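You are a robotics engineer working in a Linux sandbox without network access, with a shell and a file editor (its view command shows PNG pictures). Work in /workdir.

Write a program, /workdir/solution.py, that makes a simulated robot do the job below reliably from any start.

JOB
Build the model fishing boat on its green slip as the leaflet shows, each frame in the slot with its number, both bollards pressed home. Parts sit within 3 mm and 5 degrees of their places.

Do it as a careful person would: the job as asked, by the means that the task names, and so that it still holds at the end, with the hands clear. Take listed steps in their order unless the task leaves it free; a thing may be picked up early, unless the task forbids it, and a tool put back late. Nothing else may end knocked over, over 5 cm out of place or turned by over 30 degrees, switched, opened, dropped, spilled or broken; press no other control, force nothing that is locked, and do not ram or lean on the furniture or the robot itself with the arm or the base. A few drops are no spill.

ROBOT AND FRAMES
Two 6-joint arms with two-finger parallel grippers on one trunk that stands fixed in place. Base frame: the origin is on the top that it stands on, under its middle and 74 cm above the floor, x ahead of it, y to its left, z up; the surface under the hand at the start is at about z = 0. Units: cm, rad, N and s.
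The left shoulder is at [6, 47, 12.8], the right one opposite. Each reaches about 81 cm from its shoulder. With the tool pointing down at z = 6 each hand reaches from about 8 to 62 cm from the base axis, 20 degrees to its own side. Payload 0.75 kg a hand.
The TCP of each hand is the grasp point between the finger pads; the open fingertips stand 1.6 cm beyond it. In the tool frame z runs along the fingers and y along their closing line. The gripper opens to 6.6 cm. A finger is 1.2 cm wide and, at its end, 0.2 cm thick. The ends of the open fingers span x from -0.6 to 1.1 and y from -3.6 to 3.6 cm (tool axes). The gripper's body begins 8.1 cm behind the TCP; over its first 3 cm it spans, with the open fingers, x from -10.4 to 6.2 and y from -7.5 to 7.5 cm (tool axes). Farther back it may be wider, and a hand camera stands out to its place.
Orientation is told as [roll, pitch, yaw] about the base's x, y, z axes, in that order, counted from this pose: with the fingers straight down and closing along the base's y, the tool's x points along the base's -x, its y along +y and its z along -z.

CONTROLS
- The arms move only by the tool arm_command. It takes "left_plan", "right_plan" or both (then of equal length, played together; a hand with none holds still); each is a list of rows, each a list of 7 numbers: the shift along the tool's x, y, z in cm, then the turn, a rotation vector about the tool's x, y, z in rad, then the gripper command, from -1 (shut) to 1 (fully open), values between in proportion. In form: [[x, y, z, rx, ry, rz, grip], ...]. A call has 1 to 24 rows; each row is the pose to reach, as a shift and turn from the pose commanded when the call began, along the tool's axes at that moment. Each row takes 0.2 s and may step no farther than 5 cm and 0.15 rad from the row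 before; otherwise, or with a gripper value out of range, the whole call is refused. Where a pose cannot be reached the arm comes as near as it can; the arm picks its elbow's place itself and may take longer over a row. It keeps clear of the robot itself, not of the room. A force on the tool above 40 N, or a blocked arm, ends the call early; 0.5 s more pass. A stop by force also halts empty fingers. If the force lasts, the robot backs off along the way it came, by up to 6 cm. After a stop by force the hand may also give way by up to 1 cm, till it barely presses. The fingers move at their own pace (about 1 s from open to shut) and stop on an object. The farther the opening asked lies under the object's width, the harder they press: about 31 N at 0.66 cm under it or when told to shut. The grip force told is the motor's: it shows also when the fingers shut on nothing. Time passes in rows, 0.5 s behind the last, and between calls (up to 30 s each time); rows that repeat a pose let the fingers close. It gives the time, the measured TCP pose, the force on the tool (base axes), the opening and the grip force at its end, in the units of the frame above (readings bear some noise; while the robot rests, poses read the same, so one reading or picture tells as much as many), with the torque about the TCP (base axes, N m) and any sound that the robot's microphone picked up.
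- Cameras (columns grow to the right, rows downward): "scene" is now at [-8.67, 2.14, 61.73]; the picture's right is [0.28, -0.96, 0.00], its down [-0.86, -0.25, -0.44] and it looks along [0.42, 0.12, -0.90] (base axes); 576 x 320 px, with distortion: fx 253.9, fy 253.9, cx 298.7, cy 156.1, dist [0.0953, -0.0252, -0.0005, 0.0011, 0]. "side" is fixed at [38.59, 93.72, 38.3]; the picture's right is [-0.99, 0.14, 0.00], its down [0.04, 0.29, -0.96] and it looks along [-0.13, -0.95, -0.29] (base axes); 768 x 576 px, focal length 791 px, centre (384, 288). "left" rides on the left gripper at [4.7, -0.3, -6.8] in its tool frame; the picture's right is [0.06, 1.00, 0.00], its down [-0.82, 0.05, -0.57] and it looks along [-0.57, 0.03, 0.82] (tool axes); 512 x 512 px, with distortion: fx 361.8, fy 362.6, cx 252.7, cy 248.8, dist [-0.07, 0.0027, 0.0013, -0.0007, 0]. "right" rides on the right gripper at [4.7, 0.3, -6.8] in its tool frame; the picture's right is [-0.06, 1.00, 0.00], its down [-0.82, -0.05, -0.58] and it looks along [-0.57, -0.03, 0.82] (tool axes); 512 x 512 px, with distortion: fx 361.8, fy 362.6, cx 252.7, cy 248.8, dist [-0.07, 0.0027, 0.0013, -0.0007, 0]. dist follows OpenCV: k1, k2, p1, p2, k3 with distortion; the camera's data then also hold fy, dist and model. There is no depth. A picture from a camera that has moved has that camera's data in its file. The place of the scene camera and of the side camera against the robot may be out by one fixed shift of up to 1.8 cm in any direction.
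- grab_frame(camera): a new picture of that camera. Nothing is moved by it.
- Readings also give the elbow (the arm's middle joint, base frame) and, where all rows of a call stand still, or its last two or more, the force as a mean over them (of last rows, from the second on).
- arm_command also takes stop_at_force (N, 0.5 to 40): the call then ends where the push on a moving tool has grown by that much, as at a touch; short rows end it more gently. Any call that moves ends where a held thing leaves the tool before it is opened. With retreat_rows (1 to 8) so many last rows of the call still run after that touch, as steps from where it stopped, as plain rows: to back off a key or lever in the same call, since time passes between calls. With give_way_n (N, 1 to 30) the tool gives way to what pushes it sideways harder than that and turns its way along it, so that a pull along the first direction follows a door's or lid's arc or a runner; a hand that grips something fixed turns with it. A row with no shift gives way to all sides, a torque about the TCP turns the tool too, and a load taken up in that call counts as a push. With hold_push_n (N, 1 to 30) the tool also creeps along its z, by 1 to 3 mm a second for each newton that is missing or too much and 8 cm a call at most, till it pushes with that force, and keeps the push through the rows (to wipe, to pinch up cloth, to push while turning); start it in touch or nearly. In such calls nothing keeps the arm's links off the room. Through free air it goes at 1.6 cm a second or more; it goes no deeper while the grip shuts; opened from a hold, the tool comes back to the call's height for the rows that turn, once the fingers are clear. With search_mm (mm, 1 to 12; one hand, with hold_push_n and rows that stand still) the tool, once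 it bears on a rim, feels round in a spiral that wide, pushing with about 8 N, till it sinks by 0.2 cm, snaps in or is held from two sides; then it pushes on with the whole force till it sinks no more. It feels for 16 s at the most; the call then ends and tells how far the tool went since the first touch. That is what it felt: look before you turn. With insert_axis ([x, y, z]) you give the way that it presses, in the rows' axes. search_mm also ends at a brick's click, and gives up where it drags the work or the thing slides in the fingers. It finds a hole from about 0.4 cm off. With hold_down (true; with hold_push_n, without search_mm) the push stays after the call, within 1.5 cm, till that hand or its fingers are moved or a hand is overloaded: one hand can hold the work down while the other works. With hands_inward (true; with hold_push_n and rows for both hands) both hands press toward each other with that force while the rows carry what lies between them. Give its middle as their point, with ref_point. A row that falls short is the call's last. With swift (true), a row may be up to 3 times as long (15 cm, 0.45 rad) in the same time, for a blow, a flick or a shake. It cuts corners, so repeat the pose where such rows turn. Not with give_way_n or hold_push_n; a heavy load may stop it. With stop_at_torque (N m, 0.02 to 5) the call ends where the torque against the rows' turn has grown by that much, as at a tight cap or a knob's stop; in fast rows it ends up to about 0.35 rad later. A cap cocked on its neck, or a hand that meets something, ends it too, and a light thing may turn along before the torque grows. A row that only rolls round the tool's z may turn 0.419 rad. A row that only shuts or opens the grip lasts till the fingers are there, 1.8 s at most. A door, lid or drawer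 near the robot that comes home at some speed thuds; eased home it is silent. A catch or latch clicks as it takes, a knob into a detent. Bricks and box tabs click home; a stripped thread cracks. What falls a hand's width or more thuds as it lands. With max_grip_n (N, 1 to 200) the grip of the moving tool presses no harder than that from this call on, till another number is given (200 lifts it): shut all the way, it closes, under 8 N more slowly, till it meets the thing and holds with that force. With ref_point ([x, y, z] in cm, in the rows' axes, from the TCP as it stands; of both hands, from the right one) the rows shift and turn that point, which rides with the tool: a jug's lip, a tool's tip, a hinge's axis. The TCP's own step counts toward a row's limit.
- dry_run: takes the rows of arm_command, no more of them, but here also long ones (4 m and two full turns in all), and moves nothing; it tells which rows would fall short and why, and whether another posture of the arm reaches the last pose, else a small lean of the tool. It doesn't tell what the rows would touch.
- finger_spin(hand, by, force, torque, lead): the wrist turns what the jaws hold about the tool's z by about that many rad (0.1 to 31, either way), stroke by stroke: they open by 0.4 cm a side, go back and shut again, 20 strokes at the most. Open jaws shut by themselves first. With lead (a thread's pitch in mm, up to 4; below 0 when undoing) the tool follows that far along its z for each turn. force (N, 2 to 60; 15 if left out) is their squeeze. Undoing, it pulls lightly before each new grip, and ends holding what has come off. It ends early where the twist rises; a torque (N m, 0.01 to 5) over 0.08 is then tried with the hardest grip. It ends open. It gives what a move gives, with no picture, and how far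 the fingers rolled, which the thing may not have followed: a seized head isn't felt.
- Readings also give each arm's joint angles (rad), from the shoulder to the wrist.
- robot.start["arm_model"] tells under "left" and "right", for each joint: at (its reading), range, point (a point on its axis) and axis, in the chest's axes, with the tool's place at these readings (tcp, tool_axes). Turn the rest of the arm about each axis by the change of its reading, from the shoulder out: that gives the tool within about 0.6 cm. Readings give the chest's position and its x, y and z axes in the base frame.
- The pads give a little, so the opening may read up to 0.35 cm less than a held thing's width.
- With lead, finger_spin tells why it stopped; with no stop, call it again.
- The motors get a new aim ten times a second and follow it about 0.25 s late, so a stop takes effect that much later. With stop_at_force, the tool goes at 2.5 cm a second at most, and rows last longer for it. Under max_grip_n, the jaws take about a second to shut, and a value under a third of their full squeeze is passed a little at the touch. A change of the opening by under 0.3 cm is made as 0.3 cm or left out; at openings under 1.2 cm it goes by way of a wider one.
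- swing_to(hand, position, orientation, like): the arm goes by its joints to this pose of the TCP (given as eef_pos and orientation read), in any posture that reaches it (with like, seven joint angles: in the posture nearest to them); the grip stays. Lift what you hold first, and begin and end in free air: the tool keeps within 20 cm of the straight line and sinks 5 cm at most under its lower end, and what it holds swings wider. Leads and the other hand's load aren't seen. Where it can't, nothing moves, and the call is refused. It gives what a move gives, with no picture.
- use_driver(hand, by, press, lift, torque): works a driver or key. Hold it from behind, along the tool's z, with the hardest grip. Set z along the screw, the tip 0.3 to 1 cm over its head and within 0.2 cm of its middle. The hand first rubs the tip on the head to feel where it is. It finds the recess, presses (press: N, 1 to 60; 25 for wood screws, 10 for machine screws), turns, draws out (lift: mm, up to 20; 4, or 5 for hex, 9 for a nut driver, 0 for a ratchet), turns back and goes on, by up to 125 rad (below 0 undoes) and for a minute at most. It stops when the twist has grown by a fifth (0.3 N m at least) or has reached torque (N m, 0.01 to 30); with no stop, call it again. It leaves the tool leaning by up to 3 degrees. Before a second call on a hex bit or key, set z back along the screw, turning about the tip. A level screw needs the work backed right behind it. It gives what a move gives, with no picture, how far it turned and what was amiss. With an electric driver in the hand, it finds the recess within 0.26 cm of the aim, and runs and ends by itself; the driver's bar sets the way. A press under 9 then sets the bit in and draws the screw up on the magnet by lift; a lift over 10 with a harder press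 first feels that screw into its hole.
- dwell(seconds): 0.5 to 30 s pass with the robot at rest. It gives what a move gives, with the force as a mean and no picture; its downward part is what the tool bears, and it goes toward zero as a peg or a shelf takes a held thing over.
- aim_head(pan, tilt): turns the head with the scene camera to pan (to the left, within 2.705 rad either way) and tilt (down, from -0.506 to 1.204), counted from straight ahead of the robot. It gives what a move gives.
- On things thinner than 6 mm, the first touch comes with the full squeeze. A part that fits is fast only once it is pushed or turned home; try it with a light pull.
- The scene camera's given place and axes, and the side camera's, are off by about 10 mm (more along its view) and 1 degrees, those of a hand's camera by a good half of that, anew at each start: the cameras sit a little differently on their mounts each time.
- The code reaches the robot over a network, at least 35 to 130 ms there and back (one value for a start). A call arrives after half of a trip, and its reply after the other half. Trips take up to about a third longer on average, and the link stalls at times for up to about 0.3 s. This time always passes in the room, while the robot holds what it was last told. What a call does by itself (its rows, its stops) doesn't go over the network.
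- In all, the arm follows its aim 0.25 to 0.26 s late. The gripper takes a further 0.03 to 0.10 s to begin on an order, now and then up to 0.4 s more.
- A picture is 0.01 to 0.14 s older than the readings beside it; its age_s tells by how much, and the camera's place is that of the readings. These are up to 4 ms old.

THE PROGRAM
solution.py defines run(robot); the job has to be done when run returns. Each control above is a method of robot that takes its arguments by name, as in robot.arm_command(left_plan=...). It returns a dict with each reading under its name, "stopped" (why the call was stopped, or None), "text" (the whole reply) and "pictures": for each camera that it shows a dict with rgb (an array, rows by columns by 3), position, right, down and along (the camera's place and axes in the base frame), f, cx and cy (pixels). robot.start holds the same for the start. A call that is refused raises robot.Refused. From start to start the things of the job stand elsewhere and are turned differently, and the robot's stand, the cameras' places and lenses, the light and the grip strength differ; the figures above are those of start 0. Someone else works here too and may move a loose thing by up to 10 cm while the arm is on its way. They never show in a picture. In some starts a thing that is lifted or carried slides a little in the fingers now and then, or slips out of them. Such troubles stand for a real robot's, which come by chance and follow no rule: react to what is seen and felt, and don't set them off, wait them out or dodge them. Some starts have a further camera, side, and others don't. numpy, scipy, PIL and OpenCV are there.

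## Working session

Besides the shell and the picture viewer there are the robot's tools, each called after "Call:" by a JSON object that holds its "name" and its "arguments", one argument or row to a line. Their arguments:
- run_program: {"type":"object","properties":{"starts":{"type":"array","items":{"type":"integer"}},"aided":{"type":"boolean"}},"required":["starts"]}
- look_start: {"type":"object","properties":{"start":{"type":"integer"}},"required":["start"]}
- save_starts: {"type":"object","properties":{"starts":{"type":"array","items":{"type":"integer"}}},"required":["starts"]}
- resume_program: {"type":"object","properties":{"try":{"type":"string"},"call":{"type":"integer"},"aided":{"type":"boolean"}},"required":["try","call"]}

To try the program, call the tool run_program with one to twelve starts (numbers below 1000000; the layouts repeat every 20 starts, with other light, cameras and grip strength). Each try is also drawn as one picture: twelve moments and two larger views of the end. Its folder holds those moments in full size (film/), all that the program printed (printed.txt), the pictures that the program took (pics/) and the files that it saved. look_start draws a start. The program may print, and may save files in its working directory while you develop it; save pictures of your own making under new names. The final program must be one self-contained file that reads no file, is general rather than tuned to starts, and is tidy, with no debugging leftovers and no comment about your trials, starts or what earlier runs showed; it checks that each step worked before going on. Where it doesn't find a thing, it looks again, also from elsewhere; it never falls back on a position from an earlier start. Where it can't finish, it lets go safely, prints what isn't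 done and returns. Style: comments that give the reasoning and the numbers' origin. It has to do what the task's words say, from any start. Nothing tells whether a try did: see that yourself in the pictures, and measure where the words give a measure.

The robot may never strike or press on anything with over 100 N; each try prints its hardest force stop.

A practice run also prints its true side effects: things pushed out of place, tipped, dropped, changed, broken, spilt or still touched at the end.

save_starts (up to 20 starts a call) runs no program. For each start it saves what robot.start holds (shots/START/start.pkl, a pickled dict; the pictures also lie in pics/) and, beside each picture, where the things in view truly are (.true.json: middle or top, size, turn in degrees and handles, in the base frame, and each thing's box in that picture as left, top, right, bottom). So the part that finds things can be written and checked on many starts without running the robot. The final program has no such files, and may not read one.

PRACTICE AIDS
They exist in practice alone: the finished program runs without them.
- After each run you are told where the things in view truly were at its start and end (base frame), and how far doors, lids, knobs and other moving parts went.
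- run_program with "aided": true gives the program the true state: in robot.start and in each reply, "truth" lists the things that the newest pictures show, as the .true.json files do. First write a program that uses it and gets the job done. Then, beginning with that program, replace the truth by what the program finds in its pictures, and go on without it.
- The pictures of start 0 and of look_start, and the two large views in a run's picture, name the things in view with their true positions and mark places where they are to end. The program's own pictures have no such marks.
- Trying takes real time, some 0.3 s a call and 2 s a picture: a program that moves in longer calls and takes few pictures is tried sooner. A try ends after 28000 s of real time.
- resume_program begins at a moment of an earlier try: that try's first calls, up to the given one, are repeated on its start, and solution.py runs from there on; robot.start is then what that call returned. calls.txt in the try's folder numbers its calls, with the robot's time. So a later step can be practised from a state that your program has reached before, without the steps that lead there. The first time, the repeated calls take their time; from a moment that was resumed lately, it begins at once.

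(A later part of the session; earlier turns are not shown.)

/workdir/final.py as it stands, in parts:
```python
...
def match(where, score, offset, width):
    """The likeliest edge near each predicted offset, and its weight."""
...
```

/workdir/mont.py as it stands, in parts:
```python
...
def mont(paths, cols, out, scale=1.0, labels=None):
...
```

```bash
cd /workdir && for d in runs/0{2[5-9],3*,4*}_start*; do [ -f $d/printed.txt ] || continue; n=$(grep -c "has left the fingers\|held thing left" $d/printed.txt); last=$(tail -n 3 $d/printed.txt | grep -o "Not done.*\|The boat is built" | head -1 | cut -c1-60); w=$(grep -o "The .* has left the fingers\|^[a-z 0-9]*: .*held thing left" $d/printed.txt | cut -c1-28 | sort | uniq | tr '\n' ';'); echo "$(basename $d) $n $last | $w"; done | cut -c1-170
```

```text
041_start147 9  | The frame 1 has left the fin;The frame 2 has left the fin;The frame 3 has left the fin;The frame 4 has left the fin;The frame 5 has left the fin;The fra
041_start157 1  | The keel has left the finger;
042_start147 3  | The keel has left the finger;keel: the right arm stopped ;
042_start157 1  | The keel has left the finger;
043_start147 18  | The bollard 1 has left the f;The bollard 2 has left the f;The deck has left the finger;The frame 1 has left the fin;The frame 2 has left the fin;The fr
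043_start157 22  | The bollard 1 has left the f;The deck has left the finger;The frame 1 has left the fin;The frame 2 has left the fin;The frame 3 has left the fin;The fr
044_start160 0 The boat is built | 
044_start161 0 The boat is built | 
044_start162 2 Not done: roof | The roof has left the finger;roof: the right arm stopped ;
044_start163 2 The boat is built | The deck has left the finger;deck: the right arm stopped ;
044_start164 0 The boat is built | 
044_start165 0 The boat is built | 
044_start166 0 The boat is built | 
044_start167 0 The boat is built | 
044_start168 0 The boat is built | 
044_start169 0 The boat is built | 
044_start170 0 The boat is built | 
044_start171 0 The boat is built | 
```

```bash
cd /workdir && cat src/arm.py src/kit.py
```

```text
from room import *

# ---- Moving the arms ----

SOME_JOINTS = np.arange(1, 64)[:, None] >> np.arange(6) & 1          # every choice of one or more joints
SHUT = 0.15                      # fingers that read less than this hold nothing; the thinnest part is 0.5 cm


class Trouble(Exception):
    """A step did not go as planned."""


class Arm:
    """Drives one arm by its joint angles, since that is where sag and friction act."""

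    # From moves in free air (rad): how far each joint hangs under its full load, and trails when it has moved.
    SAG = np.array([0, -0.027, -0.008, -0.012, -0.010, 0])
    DRAG = np.array([0.004, 0.009, 0.006, 0.0025, 0.002, 0.004])
    STIFFNESS = 25000                  # N cm for each rad by which the shoulder or the elbow is held back

    def __init__(self, robot, belief, hand):
        self.robot, self.belief, self.hand = robot, belief, hand
        self.aim, self.grip, self.reply = belief.q[hand], 1.0, robot.start
        self.trim, self.pull = np.zeros(6), np.zeros(6)

    def note(self, reply):
        self.reply = reply
        for hand in HANDS:
            self.belief.read(hand, joints(reply, hand), reply[hand + '_width'])

    def aims(self, way):
        """The commands that lead the joints from where they are along these true angles."""
        way = np.array(way)
        moves = np.diff(np.vstack([self.belief.angles(self.hand), way]), axis=0)
        self.pull, aims = np.zeros(6), []
        for q, move in zip(way, moves):
            self.pull = (self.pull + move / 0.004).clip(-1, 1)
            q = q - self.belief.error(self.hand, q)
            aims.append(q + self.SAG * Belief.load(self.hand, q) + self.DRAG * self.pull + self.trim)
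        return aims

    def swing(self, q):
        """Goes to these joint readings by an absolute command, so that the commanded pose is known afterwards."""
        T = fk(self.hand, q)
        turn = Rot.from_matrix(T[:3, :3] @ np.diag([-1.0, 1, -1])).as_euler('xyz')
        self.note(self.robot.swing_to(hand=self.hand, position=T[:3, 3].tolist(), orientation=turn.tolist(),
                                      like=np.insert(q, 2, 0).tolist()))
        self.aim, self.pull = q, np.zeros(6)

    def settle(self):
        """Commands the arm to stay where it is. After a stop or a search, its commanded pose may be 2 cm from there."""
        q = self.aim = self.belief.q[self.hand]
        self.swing(q + self.SAG * Belief.load(self.hand, q) + self.trim)

    def play(self, aims, **options):
        """Plays one row for each aim."""
        for k in range(0, len(aims), 24):
            T = fk(self.hand, self.aim)
            rows = [difference(T, fk(self.hand, q)).tolist() + [self.grip] for q in aims[k:k + 24]]
            self.note(self.robot.arm_command(**{self.hand + '_plan': rows}, **options))
            self.aim = aims[k + len(rows) - 1]
            q = self.belief.q[self.hand]
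            if self.reply['stopped'] or np.linalg.norm((self.aim - q) * LEVER) > 6:
                debug('STOP', self.aim.round(2), q.round(2), [l for l in self.reply.get('text', '').split('\n') if not l.startswith(('left_', 'right_', 'chest', 'head'))])
                why, self.trim = self.reply['stopped'] or 'it cannot go on', np.zeros(6)
                self.settle()
                self.check_load()
                raise Trouble(f'the {self.hand} arm stopped short: {why}')

    def check_load(self):
        """Enters the loss of a held part. Fingers that have lost it take about a second to shut."""
        b = self.belief
        name = b.held(self.hand)
        if name:
            b.last[name] = b.pose(name)
            self.note(self.robot.dwell(seconds=1.5))
            if b.width[self.hand] < SHUT:
                print(f'The {name} has left the fingers.')
                b.forget(name)

    def follow(self, way, step):
        """Moves along a close chain of true joint angles, by about step (cm) a row, easing in and out."""
        chain = np.array([self.aim] + self.aims(way))
        T = fk(self.hand, chain)
        length = np.maximum(np.linalg.norm(np.diff(T[:, :3, 3], axis=0), axis=1) / step,
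                            np.linalg.norm(rotvec(inv(T[:-1]) @ T[1:]), axis=1) / min(0.05 * step, 0.12))
        length = np.r_[0, np.cumsum(length + 1e-9)]
        count = int(length[-1]) + 3
        pace = np.minimum(np.minimum(np.arange(1, count + 1), np.arange(count, 0, -1)), 2)
        at = np.cumsum(pace) / pace.sum() * length[-1]
        self.play(list(np.column_stack([np.interp(at, length, column) for column in chain.T])))

    def line(self, T):
        """True joint angles along the straight line from where the tool is to T."""
        start = self.belief.tool(self.hand)
        step = difference(start, T)
        count = int(np.linalg.norm(step * (1, 1, 1, 10, 10, 10)) / 0.3) + 1
        way = self.belief.solve(self.hand, np.array([start @ nudge(step * (k + 1) / count) for k in range(count)]))
        if np.abs(np.diff(np.vstack([self.belief.angles(self.hand), way]), axis=0)).max() > 0.3:
            raise Trouble(f'the {self.hand} arm cannot go straight there')
        return way

    def slide(self, T, step=0.6, learn=True):
        """A straight move. In free air, what it misses by goes into the next command."""
        way = self.line(T)
        moved = np.abs(way[-1] - self.belief.angles(self.hand)) > 0.004
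        self.follow(way, step)
        if learn:
            self.trim += (0.6 * np.where(moved, 1, 0.5) * (way[-1] - self.belief.angles(self.hand))).clip(-0.006, 0.006)

    def inch(self, step):
        """Turns some joints a little. The others are eased to the middle of their dead bands, where they stick."""
        pull, self.pull = self.pull, np.sign(step)
        aim = self.aim + self.DRAG * (self.pull - pull) * (1, 1, 1, 0, 0, 1)
        count = int(np.linalg.norm(step * LEVER) / 0.25) + 1
        # The wrist follows a small turn only with the next shift of the tool, so the shoulder rocks in its dead band.
        rock = np.eye(6)[1] * 0.006 * (-self.pull[1] or 1)
        self.play([aim + step * (k + 1) / count for k in range(count)] + [aim + step + rock, aim + step])

    def levers(self, point):
        """How a point that rides with the tool moves for a radian of each joint."""
        twists = adjoint(self.belief.value['stand']) @ joint_twists(self.hand, self.belief.angles(self.hand))
        return twists[:3] - skew(point) @ twists[3:]

    def align(self, points, goals, near, upright=0.25, tries=15):
        """Brings points of the tool's frame to within near of their goals; a miss in height counts upright times.

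        A joint sticks and slips, and lands about 2 mrad off; so each try turns only the joints that are worth it."""
        weights = np.array([1, 1, upright])
        for _ in range(tries):
            P = apply(self.belief.tool(self.hand), points)
            miss = (goals - P) * weights
            if np.linalg.norm(miss, axis=1).max() < near:
                break
            J = np.concatenate([self.levers(p) * weights[:, None] for p in P] + [2 * np.eye(6)]) * SOME_JOINTS[:, None]
            wanted = np.r_[miss.ravel(), np.zeros(6)]
            steps = np.linalg.pinv(J) @ wanted * SOME_JOINTS
            left = np.einsum('nij,nj->ni', J, steps) - wanted
            step = steps[((left ** 2).sum(1) + (0.002 ** 2 * J ** 2).sum((1, 2))).argmin()]
            self.inch(step)

    def correct(self, T):
        """Makes good what friction has left of a move to T. The tries are few, since the fingers may be blocked."""
        points = np.array([TIP, TIP - 5 * EZ])
        self.align(points, apply(T, points), 0.25, 1, 3)
        if np.linalg.norm(apply(self.belief.tool(self.hand), TIP) - apply(T, TIP)) > 0.5:
            raise Trouble(f'the {self.hand} arm does not get there')

    def lower(self, point, depth):
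        """Lowers a point by the shoulder alone. That is about as high as the deck, so the point goes straight down."""
        self.inch(np.eye(6)[1] * depth / -self.levers(point)[2, 1])

    def take_up(self, point):
        """Lowers a point in small steps till the shoulder follows; its dead band may swallow up to 0.7 cm."""
        height = self.belief.tool(self.hand)[2, 3]
        for _ in range(5):
            self.lower(point, 0.15)
            if self.belief.tool(self.hand)[2, 3] < height - 0.06:
                break

    def arc(self, point, height):
        """The motion that lower undoes: the shoulder alone raises a point by this height."""
        shoulder = self.belief.value['stand'] @ links(self.hand, self.belief.angles(self.hand))[1]
        return shoulder @ pose(R=rot(EY * height / self.levers(point)[2, 1])) @ inv(shoulder)

    def push(self, point, force):
        """Adds to the force with which an upright tool presses down on a point, and adds no force sideways."""
        self.inch(-force * self.levers(point)[2] * (0, 1, 1, 0, 0, 0) / self.STIFFNESS)

    def feel(self):
        """Lets the robot feel round for the hole that a held part rests beside."""
        down = fk(self.hand, self.aim)[:3, :3].T @ -EZ
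        self.note(self.robot.arm_command(**{self.hand + '_plan': [[0, 0, 0, 0, 0, 0, self.grip]] * 2},
                                         hold_push_n=4, search_mm=2.5, insert_axis=down.tolist()))
        debug('      feel', self.reply['stopped'])
        self.settle()

    def jaws(self, opening):
        grip = float(np.clip(2 * opening / WIDEST - 1, -1, 1))
        if grip != self.grip:
            self.grip = grip
            self.play([self.aim] * 2)

    def shut(self, force):
        self.grip = -1.0
        self.play([self.aim], max_grip_n=force)
        self.play([self.aim] * 2)
from mesh import *

# ---- The kit ----
# All sizes were measured by fitting these shapes to hand-camera pictures of the kit (to about 0.02 cm).
# Places are in the board's frame: origin on the table under the slip's middle, x toward the leaflet, y aft.
# A part's origin is the middle of its underside, with its axes as it sits in the finished boat.

BOARD_TOP, BLOCK_TOP, KEEL_HEIGHT, FRAME_HEIGHT, DECK_THICK = 0.9, 4.7, 5.8, 5.2, 0.4
FLATS = (((10.5, 0), (31.95, 83.95), BOARD_TOP), ((0, 0), (8.94, 35.92), 2.87))     # the board and the slip
TABS = ((-8.8, 2.0), (8.8, 3.0))                              # y and length
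SLOT_Y = {n: -11.0 + 4.4 * (n - 1) for n in range(1, 7)}
RACK_ORDER = (1, 6, 4, 2, 5, 3)
NOTCH_X = 2.6
PAD_Y, SOCKET_Y = (-13.0, 14.0), {'tall mast': -9.2, 'short mast': 10.8}
PLINTH_Y, PEG_Y, COAMING_Y = 5.4, 0.2, -4.6
HOLDER_Y = {'tall mast': -22.5, 'short mast': -27.5, 'bollard 1': -32.5, 'bollard 2': -37.5}
MAST_LENGTH = {'tall mast': 12.5, 'short mast': 9.0}
# A frame's half width, and the power of the superellipse that its side follows from a flat foot up.
FRAME_SHAPE = {1: (2.69, 1.23), 2: (4.3, 1.7), 3: (5.1, 2.4), 4: (5.4, 3.2), 5: (4.9, 2.2), 6: (4.1, 1.5)}


def slip_mesh():
    """The green slip, which lies loose on the board, with the two blocks that take the keel's tabs."""
    middle, size, top = FLATS[1]
    m = Mesh().box(*middle, *size, BOARD_TOP, top, 'slip')
    for y, length in TABS:
        m.socket(0, y, rect(2.2, length + 1.41), rect(0.54, length + 0.05), top, BLOCK_TOP, 'block')
    return m


def board_mesh():
    """The board with its racks and holders."""
    middle, size, top = FLATS[0]
    m = Mesh().box(*middle, *size, 0, top, 'board')
    for side in (-1, 1):
        for y, length in TABS:
            m.box(23.3 + side * 0.64, y, 0.69, length + 1, BOARD_TOP, 2.3, 'board')
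        for k in range(6):
            m.box(-2.5 + 5.2 * k + side * 0.648, 33.5, 0.69, 4.39, BOARD_TOP, 2.3, 'board')
        for y in (20.8, 24.4):
            m.box(12.5 + side * 6.5, y, 0.8, 1.6, BOARD_TOP, 1.8, 'board')
        m.box(13.7, side * 8.5, 5.0, 0.8, BOARD_TOP, 1.8, 'board')
        m.box(11.5, -24.5 + side, 2.4, 0.78, BOARD_TOP, 1.5, 'board')
        m.box(20.5, -34.5 + side * 1.6, 3.2, 0.78, BOARD_TOP, 1.5, 'board')
    for name, y in HOLDER_Y.items():
        half, hole, top = (0.99, 0.445, 2.7) if name in MAST_LENGTH else (0.89, 0.34, 1.7)
        m.socket(2, y, square(half), circle(hole), BOARD_TOP, top, 'board')
    return m


def keel_mesh():
    top = KEEL_HEIGHT
    side = [(14, 0), (14, 3.2), (17, 4.6), (17, 6.95), (16.85, 7.15), (15.95, 7.15), (15.8, 6.95), (15.8, top)]
    for y in sorted(SLOT_Y.values(), reverse=True):
        side += [(y + a, z) for a, z in mirrored([(0.41, top), (0.275, top - 0.2), (0.275, 3.2)])]
    side += [(-15.8, top), (-15.8, 6.95), (-15.95, 7.15), (-17.05, 7.15), (-17.2, 6.95), (-17.06, 6.0),
             (-16.37, 3.33), (-14.7, 0.87), (-12.2, 0)]
    for y, length in TABS:
        side += [(y - a, z) for a, z in mirrored([(length / 2, 0), (length / 2, -1.6)])]
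    m = Mesh().prism(side, 0, -0.25, 0.25, 'ply').lead_in(0, 0.9, 0.5, 26.2, 0, 'ply')
    for y, length in TABS:
        m.lead_in(0, y, 0.5, length, -1.6, 'ply')
    for n, y in SLOT_Y.items():
        m.prism(circle(0.63) + (y, 1.8), 0, -0.26, 0.26, f'dot {n}')
    return m


def frame_mesh(n):
    width, power = FRAME_SHAPE[n]
    top, foot = FRAME_HEIGHT, 0.9
    half = [(0.26, 2.6), (0.26, 0.2), (0.4, 0)]
    half += [(foot + (width - foot) * (1 - (1 - z / top) ** power) ** (1 / power), z)
             for z in (0, 0.1, 0.4, 0.9, 1.6, 2.4, 3.3, 4.2, top)]
    if n > 1:
        half += [(NOTCH_X + a, z) for a, z in mirrored([(0.54, top), (0.43, top - 0.2), (0.43, 4.37)])]
    m = Mesh().prism(mirrored(half), 1, -0.25, 0.25, 'ply')
    return m.prism(circle(0.64) + (0, 3.9), 1, -0.26, 0.26, f'dot {n}')


def deck_mesh():
    half = [(0.283, -15.77), (0.283, -16.8), (0.72, -16.8), (3.1, -11), (4.6, -6.6), (5.4, -2.2), (5.6, 2.2),
            (5.2, 6.6), (4.4, 11), (3.7, 14), (2.7, 16.8), (0.283, 16.8), (0.283, 15.77)]
    z = DECK_THICK
    m = Mesh().prism(mirrored(half), 2, 0, z, 'deck')
    for y in PAD_Y:
        m.socket(0, y, square(0.795), circle(0.31), z, 1.2, 'redwood')
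    for y in SOCKET_Y.values():
        m.socket(0, y, circle(0.795), circle(0.4), z, 1.8, 'redwood')
    m.stack(0, PLINTH_Y, [(rect(4.12, 5.32), z), (rect(4.12, 5.32), 0.9), (rect(3.76, 4.96), 1.1)], 'redwood')
    m.turned(0, PEG_Y, [(0.485, z), (0.485, 1.5), (0.35, 1.7)], 'redwood')
    return m.socket(0, COAMING_Y, rect(3.99, 4.39), rect(3.2, 3.6), z, 1.7, 'redwood')


def wheelhouse_mesh():
    m = Mesh().socket(0, 0, rect(4.8, 6), rect(4.19, 5.39), 0, 4.2, 'white')
    for side in (-1, 1):
        for y in (-1.7, 0, 1.7):
            m.prism(rect(1.19, 1.09) + (y, 3.05), 0, side * 2.39, side * 2.41, 'glass')
        for x in (-1, 1):
            m.prism(rect(1.49, 1.09) + (x, 3.05), 1, side * 2.99, side * 3.01, 'glass')
    return m


def lid_mesh(plate, plug, paint):
    levels = [(rect(*plug) - 0.15 * np.sign(rect(1, 1)), 0), (rect(*plug), 0.2), (rect(*plug), 0.8)]
    return Mesh().box(0, 0, *plate, 0.8, 1.2, paint).stack(0, 0, levels, 'spar')


def mast_mesh(length, tip):
    profile = [(0.27, 0), (0.39, 0.2), (0.39, 0.6 * length),
               (0.305, length - 1.58), (0.27, length - 0.1), (0.19, length)]
    return Mesh().turned(0, 0, profile, ['spar', 'spar', 'spar', tip, tip])


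def finger_mesh(side):
    """A finger in the tool's frame with the gripper shut; each section is z, then x and y of its corners."""
    sections = [(1.6, -0.21, 0.78, 0.78, 0, 0.13), (-2.47, -1.7, 1.72, 1.59, 0.404, 1.94),
                (-3.46, -2.08, 2.2, 1.95, 0.513, 2.24), (-4.7, -2.55, 2.66, 2.71, 0.639, 2.32),
                (-5.4, -1.61, 1.83, 1.83, 0.6, 2.33), (-7.0, -1.61, 1.83, 1.83, 0.6, 2.33)]
    m = Mesh().loft([[(back, side * inner, z), (front, side * inner, z), (corner, side * outer, z),
                      (back, side * outer, z)] for z, back, front, corner, inner, outer in sections], 'robot')
    return m.box(0.1, side * 3.0, 3.8, 2.4, -7.0, -4.4, 'unknown', sure=False)


# The rest of an arm as boxes: the link that carries each (6 is the tool), its middle, size and pitch.
ARM_BOXES = [(6, (0.1, 0, -8.2), (4.6, 14.2, 3.0), 0), (6, (-0.4, 0, -12.8), (5.0, 4.4, 6.4), 0),
             (6, (5.2, 0, -7.8), (1.6, 1.6, 1.6), -0.6), (6, (-7.7, 0, -11.4), (4.8, 4.8, 3.0), 0.44),
             (6, (-4.2, 0, -12.4), (3.4, 2.4, 2.4), 0), (4, (0.3, 0, 2.2), (6.6, 5.4, 8.0), 0),
             (3, (0, 0, -5.0), (4.4, 6.0, 12.0), 0), (2, (0, 0, 9.0), (5.0, 7.0, 24.0), 0),
             (1, (0, 0, 15.0), (8.0, 9.0, 32.0), 0)]


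def box_mesh(size, paint, sure=False):
    return Mesh().box(0, 0, size[0], size[1], -size[2] / 2, size[2] / 2, paint, sure=sure).done()


def make_meshes():
    meshes = {'board': board_mesh(), 'slip': slip_mesh(), 'keel': keel_mesh(), 'deck': deck_mesh(),
              'wheelhouse': wheelhouse_mesh(),
              'hatch': lid_mesh((4.38, 4.78), (3.15, 3.55), 'hatch'),
              'roof': lid_mesh((5.4, 6.6), (4.14, 5.35), 'roof'),
              'funnel': Mesh().turned(0, 0, [(0.975, 0), (0.975, 4.62), (1, 4.63), (1, 5.7), (0.9, 5.8)],
                                      ['ochre', 'black', 'black', 'black']),
              'tall mast': mast_mesh(12.5, 'white'), 'short mast': mast_mesh(9.0, 'black'),
              'finger +': finger_mesh(1), 'finger -': finger_mesh(-1),
              'table': Mesh().box(9, -1.5, 84, 135, -1, 0, 'table', sure=False),
              'post': Mesh().turned(0, 0, [(7, 0), (7, 9), (3.5, 13), (3.5, 60)], 'unknown', sure=False),
              'foot': Mesh().turned(0, 0, [(10.5, 0), (10.5, 2), (7.5, 2.5), (7.5, 16)], 'unknown', sure=False),
              # The leaflet leans back by 30 degrees; its foot varies by 2 cm, so its edges are not used.
              'leaflet': Mesh().prism([(28.5, 0), (44.5, 28), (48, 0)], 1, -20, 21, 'unknown', sure=False)}
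    for n in SLOT_Y:
        meshes[f'frame {n}'] = frame_mesh(n)
    for n in (1, 2):
        meshes[f'stringer {n}'] = Mesh().box(0, 0, 0.8, 20.4, 0, 0.8, 'walnut')
        meshes[f'bollard {n}'] = Mesh().turned(0, 0, [(0.19, 0), (0.285, 0.18), (0.285, 0.69), (0.53, 0.69),
                                                      (0.53, 1.8), (0.67, 1.8), (0.67, 2.02), (0.5, 2.19)], 'black')
    return {name: mesh.done() for name, mesh in meshes.items()}


MESHES = make_meshes()
ARM_MESHES = [(link, box_mesh(size, 'robot'), pose(middle, rot(EY * pitch))) for link, middle, size, pitch in ARM_BOXES]

STAND = [('post', pose())] + [('foot', pose(SHOULDER[hand] * (1, 1, 0))) for hand in HANDS]     # in the base frame


def racked():
    """Where the board's racks, rests and holders keep the parts that have one."""
    across = rot(EZ * np.pi / 2)
    places = {'keel': pose((23.3, 0, 2.7)), 'deck': pose((13.7, 0, 1.8))}
    places.update({name: pose((2, HOLDER_Y[name], BOARD_TOP)) for name in MAST_LENGTH})
    places.update({f'frame {n}': pose((-2.5 + 5.2 * k, 33.5, BOARD_TOP), across) for k, n in enumerate(RACK_ORDER)})
    places.update({f'stringer {n}': pose((12.5, y, 1.8), across) for n, y in ((1, 20.8), (2, 24.4))})
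    return places
```

```bash
cd /workdir && cat clumsy.py full.py src/dev.py build.py; nproc; free -g
```

```text
import sys; sys.path.insert(0,'/workdir/src')
from dev import *
def run(robot):
  try:
    s=Clumsy(robot)
    try: s.build()
    except s.mishaps as e: print('GIVE UP',e)
    s.stand_down(); print('NOT DONE',[n for n in JOINTS if n not in s.done])
  except Exception:
    import traceback; traceback.print_exc(file=sys.stdout)
  finally: print(' '*3200)
import sys; sys.path.insert(0,'/workdir/src')
from dev import *
def run(robot):
  try:
    s=Dev(robot)
    try: s.build()
    except s.mishaps as e: print('GIVE UP',e)
    s.stand_down(); print('NOT DONE',[n for n in JOINTS if n not in s.done])
  except Exception:
    import traceback; traceback.print_exc(file=sys.stdout)
  finally: print(' '*3200)
import os
os.environ['OMP_NUM_THREADS']='1'; os.environ['OPENBLAS_NUM_THREADS']='1'
import sys,pickle,time
sys.path.insert(0,'/workdir/src'); sys.path.insert(0,'/workdir')
from job import *
from dv import overlay
import arm as _arm
def _setstate(b,st):
    b.last={}; b.__dict__.update(st); b.holder={k:v or 'board' for k,v in b.holder.items()}
    if 'fast' not in st and 'keel' in b.holder:
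        b.fast=set(); b.fasten('slip','board',np.eye(4),.005,.0005); b.jog(.2)
Belief.__setstate__=_setstate
def slim(p):
    p=copy.copy(p); p.logs={}; return p
class Spy:
    """counts calls, so that a run can be resumed"""
    def __init__(s,robot): s._r=robot; s.n=0; s.start=robot.start; s.Refused=robot.Refused
    def __getattr__(s,k):
        f=getattr(s._r,k)
        def g(**kw):
            s.n+=1; return f(**kw)
        return g
class Dev(Builder):
    KEEP=False
    def __init__(s,robot):
        super().__init__(Spy(robot)); s.k=0; s.tag=''; os.makedirs('o',exist_ok=True)
    def shoot(s,hand):
        b=s.belief; reply=s.robot.grab_frame(camera=hand); before=b.copy(); data=reply['pictures'][hand]; s.lens[hand]=Picture(data)
        sup=b.see(s.lens[hand],hand)
        S=b.view(s.lens[hand],hand).sample(4); fo,w=match(*edge_profiles(s.lens[hand],S,4),np.zeros(len(S['P'])),1.); im=overlay(s.lens[hand],S,fo,w/(1+fo**2)); cv2.putText(im,f'{s.k} {hand} {s.tag}',(8,28),0,.9,(0,255,255),2); cv2.imwrite(f'o/{s.k:03d}.jpg',im)
        if hasattr(before,'seen'): del before.seen
        if s.KEEP or s.tag=='recover': pickle.dump((dict(data),hand,before),open(f'o/{s.k:03d}.pkl','wb'))
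        if reply.get('truth'): pickle.dump(reply['truth'],open(f'o/{s.k:03d}.tru','wb'))
        A=pose([0,0,10]); d=difference(before.camera(hand)@A,b.camera(hand)@A)
        print(f'  [{s.k} {hand[0]} {s.tag}] jump %.1f'%(np.linalg.norm(d[:3])*10),' '.join('%s:%.2f/%d'%(n,x,c) for n,(x,c) in sup.items() if (x<.55 and c>15 and n not in b.fast) or b.holder.get(n) in HANDS or n=='boat'))
        s.k+=1; return sup
    def survey(s):
        super().survey(); print('BEGUN %.0f'%time.process_time(),s.belief.value['stand'][:2,3].round(1)); s.save('found')
    def persist(s,name,attempts=9):
        s.tag=name; ok=super().persist(name,attempts); print('DONE' if ok else 'FAILED',name,np.round(s.misfit(name),2) if name in s.belief.holder else '','cpu %.0f'%time.process_time(),flush=True); s.save(name.replace(' ','')); s.tag=''; return ok
    def recover(s,name):
        s.nrec=getattr(s,'nrec',0)+1; print('RECOVER',name); s.save('trouble%d'%s.nrec); s.tag='recover'
        try: return super().recover(name)
        finally: s.tag=name
    def save(s,name):
        r=s.robot
        st={k:v for k,v in s.__dict__.items() if k not in('robot','arms')}
        st['lens']={h:slim(p) for h,p in st['lens'].items()}
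        pickle.dump((st,{h:{k:v for k,v in a.__dict__.items() if k not in('robot','belief')} for h,a in s.arms.items()},r.n),open(f'ck_{name}.pkl','wb')); print('CHECKPOINT',name,'call',r.n,flush=True)
    @classmethod
    def restore(cls,robot,path):
        s=cls.__new__(cls); s.last={}; s.taken={}; s.done=[]; s.whim=0; s.unseen=[]; st,arms,n=pickle.load(open(path,'rb')); s.__dict__.update(st); s.robot=Spy(robot); s.robot.n=n; s.arms={}
        for h in HANDS:
            a=Arm.__new__(Arm); a.pull=np.zeros(6); a.__dict__.update(arms[h]); a.robot=s.robot; a.belief=s.belief; s.arms[h]=a
        if 'unseen' not in st:
            for n in s.done: s.fasten(n)
        os.makedirs('o',exist_ok=True); return s
def show(s,name,views):
    """holds a part up to the other camera; views are (point, direction of sight, distance) in the part's frame"""
    b=s.belief; h=b.holder[name]; e=other(h); s.arms[e].jaws(WIDEST); tag=s.tag; s.tag='show '+name
    for P,v,d in views:
        for up in (EZ,-EZ,EX,EY,-EX,-EY):
            if abs(unit(v)@up)>.9: continue
            C=pose(np.array(P)-unit(v)*d,axes(v,up)); G=C@inv(b.value[e+' mount'])
            if not np.isfinite(crowding(inv(b.value[name]),b.width[h],np.array([G]),[5.4],.8)[0]): continue
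            try:
                if not s.offer(h,name,G): continue
                s.travel(e,b.solve(e,b.pose(name)@G)); s.look(e); print('SHOWN',name,s.k-1); break
            except Trouble as x: print('show',x)
    s.tag=tag
VIEWS=dict(frame=[((0,0,2.4),EY,14),((0,0,1.5),(0,-1,.8),13)],stringer=[((0,8,0),(1,0,.1),12),((0,-8,0),(.5,.5,1),12)],deck=[((0,-9,0),(.2,0,1),20),((0,12,0),(1,0,.3),14)],
 wheelhouse=[((0,0,0),(.3,.2,1),13),((0,0,1),(0,1,.05),14)],hatch=[((0,0,0),(.5,.3,1),12),((0,0,.5),(0,1,0),13),((0,0,.5),(1,0,0),13)],roof=[((0,0,0),(.5,.3,1),13),((0,0,.5),(0,1,0),14)],
 funnel=[((0,0,0),(.3,.2,1),11),((0,0,1),(1,0,0),11)],bollard=[((0,0,.6),(1,0,0),10.5),((0,0,.6),(0,1,0),10.5)],mast=[((0,0,1),(1,0,0),11),((0,0,1),(0,1,0),11)])
_push=Arm.push
def push(a,point,force):
    _push(a,point,force)
    if a.reply[a.hand+'_contact_force'][2]>26:
        r=a.robot.grab_frame(camera=other(a.hand))['pictures'][other(a.hand)]; cv2.imwrite('o/press%d.jpg'%a.robot.n,r['rgb'][...,::-1])
        t=a.belief.copy(); t.loosen('keel',(.05,.1,.1),(.04,.02,.005),t.pose('keel')@pose((0,np.sign(point[1])*10.5,0))); sup=t.fit(Picture(r),other(a.hand))
        print('      pitch',fmt(difference(a.belief.pose('keel'),t.pose('keel'))),np.round(sup.get('boat',0),2),a.robot.n)
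Arm.push=push
class Show(Dev):
    def best_seat(s,hand,name):
        if name not in s.__dict__.setdefault('shown',[]): s.shown.append(name); show(s,name,VIEWS[kind(name)])
        return super().best_seat(hand,name)
class Clumsy(Dev):
    """practice only: lets each part go once on its way, to exercise the search for dropped parts"""
    DROP=None; FAR=.35
    def take(s,hand,name,G,width):
        b=s.belief; loose=b.holder[name] not in HANDS
        super().take(hand,name,G,width)
        gone=s.__dict__.setdefault('gone',[])
        if loose and name not in gone and (s.DROP is None or name in s.DROP):
            gone.append(name); a=s.arms[hand]; rng=b.rng; turn=s.best_seat(hand,name)
            if turn is not None:
                q=b.solve(hand,s.seat(name)@turn@pose((0,0,JOINTS[name][2][0]+4.5))@inv(b.value[name]))
                c=s.room(hand).route(b.angles(hand),q,b.width[hand],s.load(hand))
                if c is not None:
                    way=np.concatenate([between(x,y,.5)[1:] for x,y in zip(c,c[1:])]); a.follow(way[:1+int(len(way)*rng.uniform(0,s.FAR))],2.)
            print('LET GO',name,b.middle(name).round(1))
            a.jaws(min(b.width[hand]+1.5,WIDEST)); a.slide(b.tool(hand)@pose((0,0,-2))); a.jaws(0); a.play([a.aim]*4)
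            raise Trouble('let go for practice')
    def seek(s,names,near,spread,views=30): return super().seek(names,near,spread,min(views,8) if len(names)==1 else views)
"""Joins src/*.py into final.py, without the development output."""
import ast,re
ORDER='kin mesh kit sight belief find stray room arm grasp scout job'.split()
HEAD='''"""Builds the model fishing boat on its slip.

The arms' readings are off by several degrees, while the joints of the kit leave about 0.3 mm of play. So the program
knows the shape of every part, and fits those shapes to the edges in the hand cameras' pictures; one filter learns
from that where the parts lie and how the arms err. Each part is then taken by one hand and lowered into its seat
under the eye of the other, and is checked there before the next one is begun.

Units are cm, rad and N. A pose is a 4 x 4 matrix."""
import copy
from contextlib import suppress
from functools import lru_cache

import cv2
import numpy as np
from scipy.linalg import block_diag
from scipy.spatial import cKDTree
from scipy.spatial.distance import cdist
from scipy.spatial.transform import Rotation as Rot
'''
out=[HEAD]
for m in ORDER:
    text=open(f'src/{m}.py').read(); lines=text.split('\n'); drop=set(); tree=ast.parse(text)
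    for n in tree.body:
        if isinstance(n,(ast.Import,ast.ImportFrom)) or isinstance(n,ast.FunctionDef) and n.name in('whence','fmt') \
           or isinstance(n,ast.Assign) and getattr(n.targets[0],'id','')=='debug':
            drop|=set(range(n.lineno-1,n.end_lineno))
    for n in ast.walk(tree):
        if isinstance(n,ast.Expr) and isinstance(n.value,ast.Call) and getattr(n.value.func,'id','')=='debug':
            drop|=set(range(n.lineno-1,n.end_lineno))
    body='\n'.join(l for k,l in enumerate(lines) if k not in drop).strip('\n')
    out.append('\n'+re.sub(r'\n{4,}','\n\n\n',body)+'\n')
text='\n'.join(out); compile(text,'final.py','exec'); open('final.py','w').write(text)
assert not re.search(r'\b(debug|fmt|whence|open)\(',text)
print(text.count('\n'),'lines; too long:',[k+1 for k,l in enumerate(text.split('\n')) if len(l)>120])
# undefined or unused global names
import builtins
t=ast.parse(text); stored={n.id for n in ast.walk(t) if isinstance(n,ast.Name) and not isinstance(n.ctx,ast.Load)}
stored|={n.name for n in ast.walk(t) if isinstance(n,(ast.FunctionDef,ast.ClassDef,ast.ExceptHandler))}|{n.arg for n in ast.walk(t) if isinstance(n,ast.arg)}
stored|={(a.asname or a.name) for n in ast.walk(t) if isinstance(n,(ast.Import,ast.ImportFrom)) for a in n.names}
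loaded={n.id for n in ast.walk(t) if isinstance(n,ast.Name) and isinstance(n.ctx,ast.Load)}; attrs={n.attr for n in ast.walk(t) if isinstance(n,ast.Attribute)}
print('undefined',loaded-stored-set(dir(builtins)),'unused',stored-loaded-attrs-{None,'_','run','__init__'})
2
               total        used        free      shared  buff/cache   available
Mem:               3           0           3           0           0           3
Swap:              0           0           0
```

```bash
cd /workdir && for r in 041 042 043; do for d in runs/${r}_start*; do echo "== $d"; grep -h "^[a-z][a-z 0-9]*: \|NOT DONE\|FAILED" $d/printed.txt | grep -v "let go for practice" | cut -c1-70 | uniq -c; done; done; du -sh runs/04[0-4]* | sort -h | tail -20
```

```text
== runs/041_start147
      1 FAILED frame 2  cpu 360
      1 FAILED frame 3  cpu 510
      1 frame 5: it is not where it was
      1 stringer 1: it has turned in the fingers
      1 NOT DONE ['frame 2', 'frame 3', 'deck', 'wheelhouse', 'hatch', 'funnel
== runs/041_start157
      1 FAILED keel  cpu 301
      1 NOT DONE ['keel', 'frame 1', 'frame 2', 'frame 3', 'frame 4', 'frame 5
== runs/042_start147
      1 keel: the right arm stopped short: stopped in row 8 (right hand): the 
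      1     s.tag=name; ok=super().persist(name); print('DONE' if ok else 'FAI
== runs/042_start157
      1     s.tag=name; ok=super().persist(name); print('DONE' if ok else 'FAI
== runs/043_start147
      4 frame 2: neither hand can get at it
      1 FAILED frame 2  cpu 136
      4 stringer 1: neither hand can get at it
      1 FAILED stringer 1  cpu 276
      1 hatch: it is not where it was
      2 bollard 2: the right arm stopped short: it cannot go on
      1 tall mast: the right arm has no free way
      1 NOT DONE ['frame 2', 'stringer 1']
== runs/043_start157
      1 keel: the left arm does not get there
      4 stringer 1: neither hand can get at it
      1 FAILED stringer 1  cpu 314
      4 stringer 2: neither hand can get at it
      1 FAILED stringer 2  cpu 345
      1 deck: the right arm stopped short: stopped in row 5 (right hand): the 
      1 roof: it is not where it was
      1 roof: the right arm stopped short: stopped in row 4 (right hand): the 
      1 bollard 1: it is not where it was
      1     s.tag=name; ok=super().persist(name); print('DONE' if ok else 'FAI
16K	runs/040_start157
24K	runs/040_start147
46M	runs/041_start157
46M	runs/042_start157
50M	runs/042_start147
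104M	runs/041_start147
108M	runs/044_start165
117M	runs/044_start166
121M	runs/044_start163
125M	runs/044_start160
125M	runs/044_start164
125M	runs/044_start168
125M	runs/044_start169
125M	runs/044_start171
126M	runs/044_start161
131M	runs/044_start167
137M	runs/044_start170
205M	runs/044_start162
501M	runs/043_start157
525M	runs/043_start147
```

```bash
cd /workdir && cat src/stray.py && sed -n 1,158p src/mesh.py
```

```text
from scipy.spatial.distance import cdist
from find import *

# ---- Finding a part that has been dropped, and may lie in any way ----

BINS = 12                             # edges are sorted into this many directions


def spaced(weights, count):
    """Picks count items evenly by their weights: the index of each pick, and how far into its item it falls."""
    at = (np.arange(count) + 0.5) / count * weights.sum()
    k = np.searchsorted(np.cumsum(weights), at)
    return k, ((np.cumsum(weights)[k] - at) / weights[k])[:, None]


class Marks:
    """Points by which a part is known: some on its edges, and some on each of its paints, however small."""

    def __init__(self, name, picture):
        mesh = self.mesh = MESHES[name]
        (A, B), sides = mesh.V[mesh.E[:, :2].T], mesh.N[mesh.E[:, 2:].T]
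        length = np.linalg.norm(B - A, axis=1) * (np.abs((sides[0] * sides[1]).sum(1)) < 0.999)
        k, t = spaced(length, 150 if is_round(name) else 70)
        self.ways, self.sides = np.float32((B - A)[k] / length[k, None]), np.float32(sides[:, k])
        points, self.sharp, self.paints = [A[k] + t * (B - A)[k]], mesh.sharp[k], np.unique(mesh.paint)
        a, b, c = mesh.V[mesh.F.T]
        size = np.linalg.norm(np.cross(b - a, c - a), axis=1) / 2
        for paint in self.paints:
            k, t = spaced(size * (mesh.paint == paint), int(np.clip(size[mesh.paint == paint].sum() / 2, 4, 20)))
            points.append(a[k] + np.sqrt(t) * ((b + c) / 2 - a)[k])
        self.points = np.float32(np.concatenate(points))
        self.layers = BINS + np.repeat(np.arange(len(self.paints)), [len(P) for P in points[1:]])
        # Which of the points the part does not hide itself, from each of many directions along a spiral.
        tilt, turn = np.arccos(np.linspace(-0.995, 0.995, 200)), 2.4 * np.arange(200)
        facing = Rot.from_euler('ZY', np.column_stack([turn, tilt])).as_matrix()
        self.sights, self.bare = np.float32(-facing[:, :, 2]), np.zeros((200, len(self.points)), bool)
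        for R, bare in zip(facing, self.bare):
            camera = pose(mesh.centre - 100 * R[:, 2], R)
            Q = apply(inv(camera), self.points)
            bare[:] = View(picture, camera, [(name, mesh, np.eye(4))]).cast(Q / Q[:, 2:])[0][0] > Q[:, 2] - 0.15


class Traces:
    """What a picture shows that nothing known accounts for: edges of each direction, and patches of a part's paints."""

    def __init__(self, belief, picture, hand, marks, point):
        self.picture, self.camera, self.marks = picture, belief.camera(hand), marks
        view = View(picture, self.camera, belief.bodies(hand))
        depth, face = coarse(view)
        # The leaflet's place is known too roughly to say that it hides anything.
        depth[view.paint[face] == PAINT['unknown']] += 3
        self.depth = cv2.erode(np.float32(depth), np.ones((2, 2)))
        dx, dy = (cv2.Sobel(picture.blurred(2), cv2.CV_32F, k, 1 - k) for k in (1, 0))
        # Wood grain steps by less than 0.1 in log colour; the kernel gives about 3.5 times the step.
        edge = cv2.Canny(np.int16(1000 * dx), np.int16(1000 * dy), 250, 500, L2gradient=True) > 0
        facing = np.arctan2(2 * (dx * dy).sum(-1), (dx * dx - dy * dy).sum(-1)) / 2
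        S, masks = view.sample(1.5), []
        for angle in np.arange(BINS) * np.pi / BINS:
            known = np.zeros(edge.shape, np.uint8)
            u, v = S['uv'][np.abs(S['normal'] @ (np.sin(angle), -np.cos(angle))) < 0.6].round().astype(int).T
            known[v, u] = 1
            masks.append(edge & (np.abs(np.sin(facing - angle)) < 0.25) & (cv2.dilate(known, np.ones((5, 5))) == 0))
        logs = Colours(picture, view).logs
        expected = like_paint(logs, cv2.resize(np.uint8(view.paint[face]), picture.size.tolist(), interpolation=0))
        masks += [cv2.medianBlur(np.uint8(like_paint(logs, p) > expected.clip(0.2)), 3) > 0 for p in marks.paints]
        # The maps have half the picture's size, and tell the distance in cm as it is at the point.
        self.pixel = 2 * np.linalg.norm(self.camera[:3, 3] - point) / picture.f[0]
        self.distance = np.array([cv2.distanceTransform(np.uint8(~mask), cv2.DIST_L2, 3)[::2, ::2] for mask in masks])
        self.distance = (self.distance * np.float32(self.pixel / 2)).clip(max=100)

    def worth(self, poses, blur):
        """For each of many poses of the part, how many more of its marks show within blur (cm) than by chance.

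        In clutter, such as the deck's planks or the leaflet, chance is higher."""
        marks, n, window = self.marks, len(self.marks.ways), (int(8 / self.pixel),) * 2
        maps = np.array([near - cv2.blur(near, window).clip(0.25) for near in 1 / (1 + (self.distance / blur) ** 2)])
        worth = []
        for C in np.array_split(np.float32(inv(self.camera) @ poses), len(poses) // 2000 + 1):
            Q, along = np.float32(apply(C, marks.points)), marks.ways @ C[:, :3, :3].swapaxes(1, 2)
            eye = -np.einsum('nij,ni->nj', C[:, :3, :3], C[:, :3, 3])
            a, b = (eye @ N.T > (N * marks.points[:n]).sum(1) for N in marks.sides)
            uv = self.picture.project(Q)
            shown = marks.bare[(np.float32(eye - marks.mesh.centre) @ marks.sights.T).argmax(1)]
            shown &= (uv > 0).all(-1) & (uv < self.picture.size - 1).all(-1)
            shown[:, :n] &= (a != b) | (a & b & marks.sharp)
            u, v = np.where(shown[..., None], uv / 2, 0).astype(int).transpose(2, 0, 1)
            shown &= self.depth[v // 2, u // 2] > Q[..., 2] - 1
            du, dv = (along[..., k] - Q[:, :n, k] / Q[:, :n, 2] * along[..., 2] for k in (0, 1))
            way = np.round(np.arctan2(du, -dv) * BINS / np.pi).astype(int) % BINS
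            worth.append((shown[:, :n] * np.hypot(du, dv) * maps[way, v[:, :n], u[:, :n]]).sum(1)
                         + (shown[:, n:] * maps[marks.layers, v[:, n:], u[:, n:]]).sum(1))
        return np.concatenate(worth)


def rummage(name, traces, lost, spread, perch, hints, rng, count=200000):
    """Up to three poses, best first, in which a part would account for the traces.

    It lies within about spread (cm) of the pose lost, on the ground or up to perch above it; or close to a hint."""
    mesh, points = MESHES[name], traces[0].marks.points
    spoke = points - mesh.centre
    lever = np.sqrt((spoke ** 2).sum(1).mean() - (spoke ** 2).mean(0))

    def shaken(T, copies, size):
        """Copies of the poses, each shifted and turned at random so that its marks move by about size (cm)."""
        T = np.repeat(np.reshape(T, (-1, 4, 4)), copies, axis=0)
        step = np.tile(np.eye(4), (len(T), 1, 1))
        step[:, :3, :3] = Rot.from_rotvec(rng.standard_normal((len(T), 3)) * np.minimum(size / lever, 2)).as_matrix()
        step[:, :3, 3] = mesh.centre - step[:, :3, :3] @ mesh.centre
        T = T @ step
        T[:, :3, 3] += rng.standard_normal((len(T), 3)) * size
        return T

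    def height(T):
        return (T[:, 2, :3] @ points.T).min(1) + T[:, 2, 3] - floor(apply(T, mesh.centre)[:, :2])

    swarm = shaken(lost, count, spread)
    swarm[:, 2, 3] += rng.exponential(0.4, count) + rng.uniform(-perch, perch, count).clip(0) - height(swarm)
    swarm = np.concatenate([swarm, shaken(hints, 2000, 0.4)])
    # The best of the swarm breed, and the blur shrinks with their number.
    for blur in (0.6, 0.5, 0.4, 0.3, 0.25, 0.2, 0.15, 0.12, 0.1, 0.1):
        worth = sum(one.worth(swarm, blur) for one in traces) - 10 * (-0.2 - height(swarm)).clip(0)
        order = np.argsort(-worth)[:int(3000 * blur)]
        best, worth = swarm[order], worth[order]
        swarm = np.concatenate([best, shaken(best, 15, 0.6 * blur)])
    found = []
    for T in best[worth > max(0.6 * worth[0], 3)]:
        if all(cdist(apply(T, points), apply(known, cloud(mesh, 0.3))).min(1).max() > 1 for known in found):
            found.append(T)
    if kind(name) == 'stringer':
        # It is square, so whichever side is up counts as its top.
        rolls = [pose(mesh.centre, rot(EY * k * np.pi / 2)) @ pose(-mesh.centre) for k in range(4)]
        found = [max(T @ rolls, key=lambda rolled: rolled[2, 2]) for T in found]
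    debug('      rummage', worth[0].round(1), [(apply(T, mesh.centre).round(1), T[2, :3].round(2)) for T in found[:3]])
    return found[:3]
from functools import lru_cache
import numpy as np
from kin import *

# ---- Shapes ----

# Each paint as a hand's camera shows it on a level face in ordinary light (red, green, blue).
COLOURS = dict(table=(148, 116, 80), board=(200, 170, 125), ply=(225, 182, 118), deck=(250, 225, 168),
               redwood=(200, 108, 72), slip=(128, 148, 120), block=(245, 195, 135), walnut=(110, 76, 56),
               white=(248, 235, 213), glass=(56, 56, 54), roof=(209, 76, 63), hatch=(88, 125, 96),
               ochre=(205, 146, 46), black=(62, 59, 55), spar=(190, 135, 80), robot=(30, 27, 25), unknown=(0, 0, 0),
               **{'dot 1': (135, 65, 140), 'dot 2': (55, 105, 175), 'dot 3': (65, 140, 60), 'dot 4': (225, 190, 40),
                  'dot 5': (235, 120, 30), 'dot 6': (200, 45, 30)})
PAINT = {name: i for i, name in enumerate(COLOURS)}
DARK = 12                        # added to colours before they are compared, so that the grain of black counts little
LOG_COLOUR = np.log(np.array(list(COLOURS.values()), float) + DARK)


def area(a, b, c):
    """Twice the signed area of a plane triangle."""
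    return (b[0] - a[0]) * (c[1] - a[1]) - (b[1] - a[1]) * (c[0] - a[0])


def ears(poly):
    """Cuts a polygon into triangles, by clipping its shortest ear again and again."""
    left = list(range(len(poly)))
    sense = np.sign(sum(area(poly[0], poly[i], poly[i + 1]) for i in range(1, len(poly) - 1)))
    out = []
    while len(left) > 3:
        best = None
        for k in range(len(left)):
            tri = [left[k - 1], left[k], left[(k + 1) % len(left)]]
            a, b, c = poly[tri]
            if sense * area(a, b, c) <= 1e-7:
                continue
            rest = poly[[i for i in left if i not in tri]].T
            inside = np.min([sense * area(a, b, rest), sense * area(b, c, rest), sense * area(c, a, rest)], 0) > -1e-7
            size = np.linalg.norm(a - c)
            if not inside.any() and (best is None or size < best[0]):
                best = size, k, tri
        if best is None:
            break
        out.append(best[2])
        del left[best[1]]
    return out + [left[:3]]


class Mesh:
    """Painted triangles: corners V, faces F, normals N and edges E. Faces that are not sure only hide others."""

    def __init__(self):
        self.V, self.F, self.paint, self.sure = np.zeros((0, 3)), [], [], []

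    def loft(self, loops, paint, tube=False, sure=True):
        """Adds the solid that spans these loops; its ends are capped, or joined to each other in a tube."""
        loops = np.array(loops, float)
        m, n = loops.shape[:2]
        paints = [paint] * m if isinstance(paint, str) else paint
        F, P = [], []
        for k in range(m if tube else m - 1):
            a, b = k * n, (k + 1) % m * n
            for i in range(n):
                j = (i + 1) % n
                F += [(a + i, a + j, b + j), (a + i, b + j, b + i)]
                P += [paints[k]] * 2
        for k in () if tube else (0, m - 1):
            flat = np.delete(loops[k], np.argmin(np.ptp(loops[k], axis=0)), axis=1)
            for t in ears(flat) if k == 0 or m > 1 else []:
                F.append(tuple(k * n + i for i in (t[::-1] if k == 0 else t)))
                P.append(paints[max(k - 1, 0)])
        V, F = loops.reshape(-1, 3), np.array(F)
        if np.linalg.det(V[F]).sum() < 0:
            F = F[:, ::-1]
        self.F += list(F + len(self.V))
        self.V = np.vstack([self.V, V])
        self.paint += [PAINT[p] for p in P]
        self.sure += [sure] * len(F)
        return self

    def prism(self, outline, axis, lo, hi, paint, **kw):
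        return self.loft([np.insert(np.array(outline, float), axis, h, axis=1) for h in (lo, hi)], paint, **kw)

    def box(self, x, y, dx, dy, lo, hi, paint, **kw):
        return self.prism(rect(dx, dy) + (x, y), 2, lo, hi, paint, **kw)

    def stack(self, x, y, levels, paint, **kw):
        """Adds an upright solid from pairs of an outline and its height."""
        return self.loft([np.insert(o + (x, y), 2, z, axis=1) for o, z in levels], paint, **kw)

    def lead_in(self, x, y, dx, dy, z, paint):
        """The taper under a box that guides it into its seat."""
        return self.stack(x, y, [(rect(dx - 0.3, dy - 0.3), z - 0.2), (rect(dx, dy), z)], paint)

    def turned(self, x, y, profile, paint, **kw):
        """Adds a round solid from pairs of a radius and its height."""
        return self.stack(x, y, [(circle(r), z) for r, z in profile], paint, **kw)

    def socket(self, x, y, outer, inner, lo, hi, paint):
        inside = 'black' if np.ptp(inner[:, 0]) < 1 and len(inner) > 4 else paint          # a narrow bore is dark
        return self.stack(x, y, [(outer, lo), (outer, hi), (inner, hi), (inner, lo)],
                          [paint, paint, inside, paint], tube=True)

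    def done(self):
        """Finds the edges that may show in a picture: two corners and two faces for each."""
        self.F, self.paint, self.sure = np.array(self.F), np.array(self.paint), np.array(self.sure)
        a, b, c = self.V[self.F].transpose(1, 0, 2)
        N = np.cross(b - a, c - a)
        self.N = N / np.linalg.norm(N, axis=1, keepdims=True).clip(1e-9)
        beside = {}
        for f, tri in enumerate(self.F.tolist()):
            for k in range(3):
                beside.setdefault(tuple(sorted((tri[k], tri[k - 1]))), []).append(f)
        E = np.array([list(e) + f for e, f in beside.items() if len(f) == 2 and self.sure[f[0]]], int).reshape(-1, 4)
        flat = (self.N[E[:, 2]] * self.N[E[:, 3]]).sum(1)
        repainted = self.paint[E[:, 2]] != self.paint[E[:, 3]]
        keep = (flat < 0.9999) | repainted
        self.E, self.sharp = E[keep], ((flat < 0.6) | repainted)[keep]
        self.centre = (self.V.min(0) + self.V.max(0)) / 2
        self.radius = np.linalg.norm(self.V - self.centre, axis=1).max()
        return self


@lru_cache(maxsize=None)
def cloud(mesh, spacing):
    """Points about this far apart all over a mesh."""
    rows = []
    for corners in mesh.V[mesh.F]:
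        k = np.linalg.norm(corners - np.roll(corners, 1, 0), axis=1).argmax()
        a, b, c = corners[k - 1], corners[k], corners[k - 2]
        base = np.linalg.norm(b - a)
        for t in np.linspace(0, 1, int(np.linalg.norm(np.cross(b - a, c - a)) / base / spacing) + 2):
            s = np.linspace(0, 1, int(base * (1 - t) / spacing) + 2)[:, None]
            rows.append((a + (b - a) * s) * (1 - t) + c * t)
    P = np.concatenate(rows)
    return P[np.unique(np.round(P / spacing), axis=0, return_index=True)[1]]


SIDES = 16


def circle(r):
    """A polygon that is on average as wide as the circle."""
    a = np.arange(SIDES) * 2 * np.pi / SIDES
    return np.column_stack([np.cos(a), np.sin(a)]) * r * 1.01


def square(half):
    """A square with as many points as a circle, so that the two can be joined."""
    c = circle(1)
    return c / np.abs(c).max(1, keepdims=True) * half


def rect(dx, dy):
    return np.array([(1, 1), (-1, 1), (-1, -1), (1, -1)]) * (dx / 2, dy / 2)


def mirrored(half):
    return list(half) + [(-a, b) for a, b in half[::-1]]
```

```bash
cd /workdir && cat mont.py && python - <<'E'
import glob,os,re
from mont import mont
fs=[];labs=[]
for st in range(160,172):
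    p=sorted(glob.glob(f'runs/044_start{st}/pics/*.png'),key=lambda f:int(re.match(r'\d+',os.path.basename(f)).group()))
    fs+= [p[-4],p[-1]]; labs+=[f'{st}a',f'{st}b']
mont(fs,6,'v/a.png',.45,labs)
E
```

```text
import cv2, numpy as np, sys
def mont(paths, cols, out, scale=1.0, labels=None):
    ims=[cv2.imread(p) if isinstance(p,str) else p for p in paths]
    ims=[cv2.resize(i,None,fx=scale,fy=scale,interpolation=cv2.INTER_CUBIC if scale>1 else cv2.INTER_AREA) for i in ims]
    h=max(i.shape[0] for i in ims); w=max(i.shape[1] for i in ims)
    rows=(len(ims)+cols-1)//cols
    M=np.zeros((rows*h,cols*w,3),np.uint8)
    for k,i in enumerate(ims):
        M[k//cols*h:k//cols*h+i.shape[0],k%cols*w:k%cols*w+i.shape[1]]=i
        if labels: cv2.putText(M,str(labels[k]),(k%cols*w+4,k//cols*h+16),0,0.5,(0,255,255),1)
    cv2.imwrite(out,M)
```

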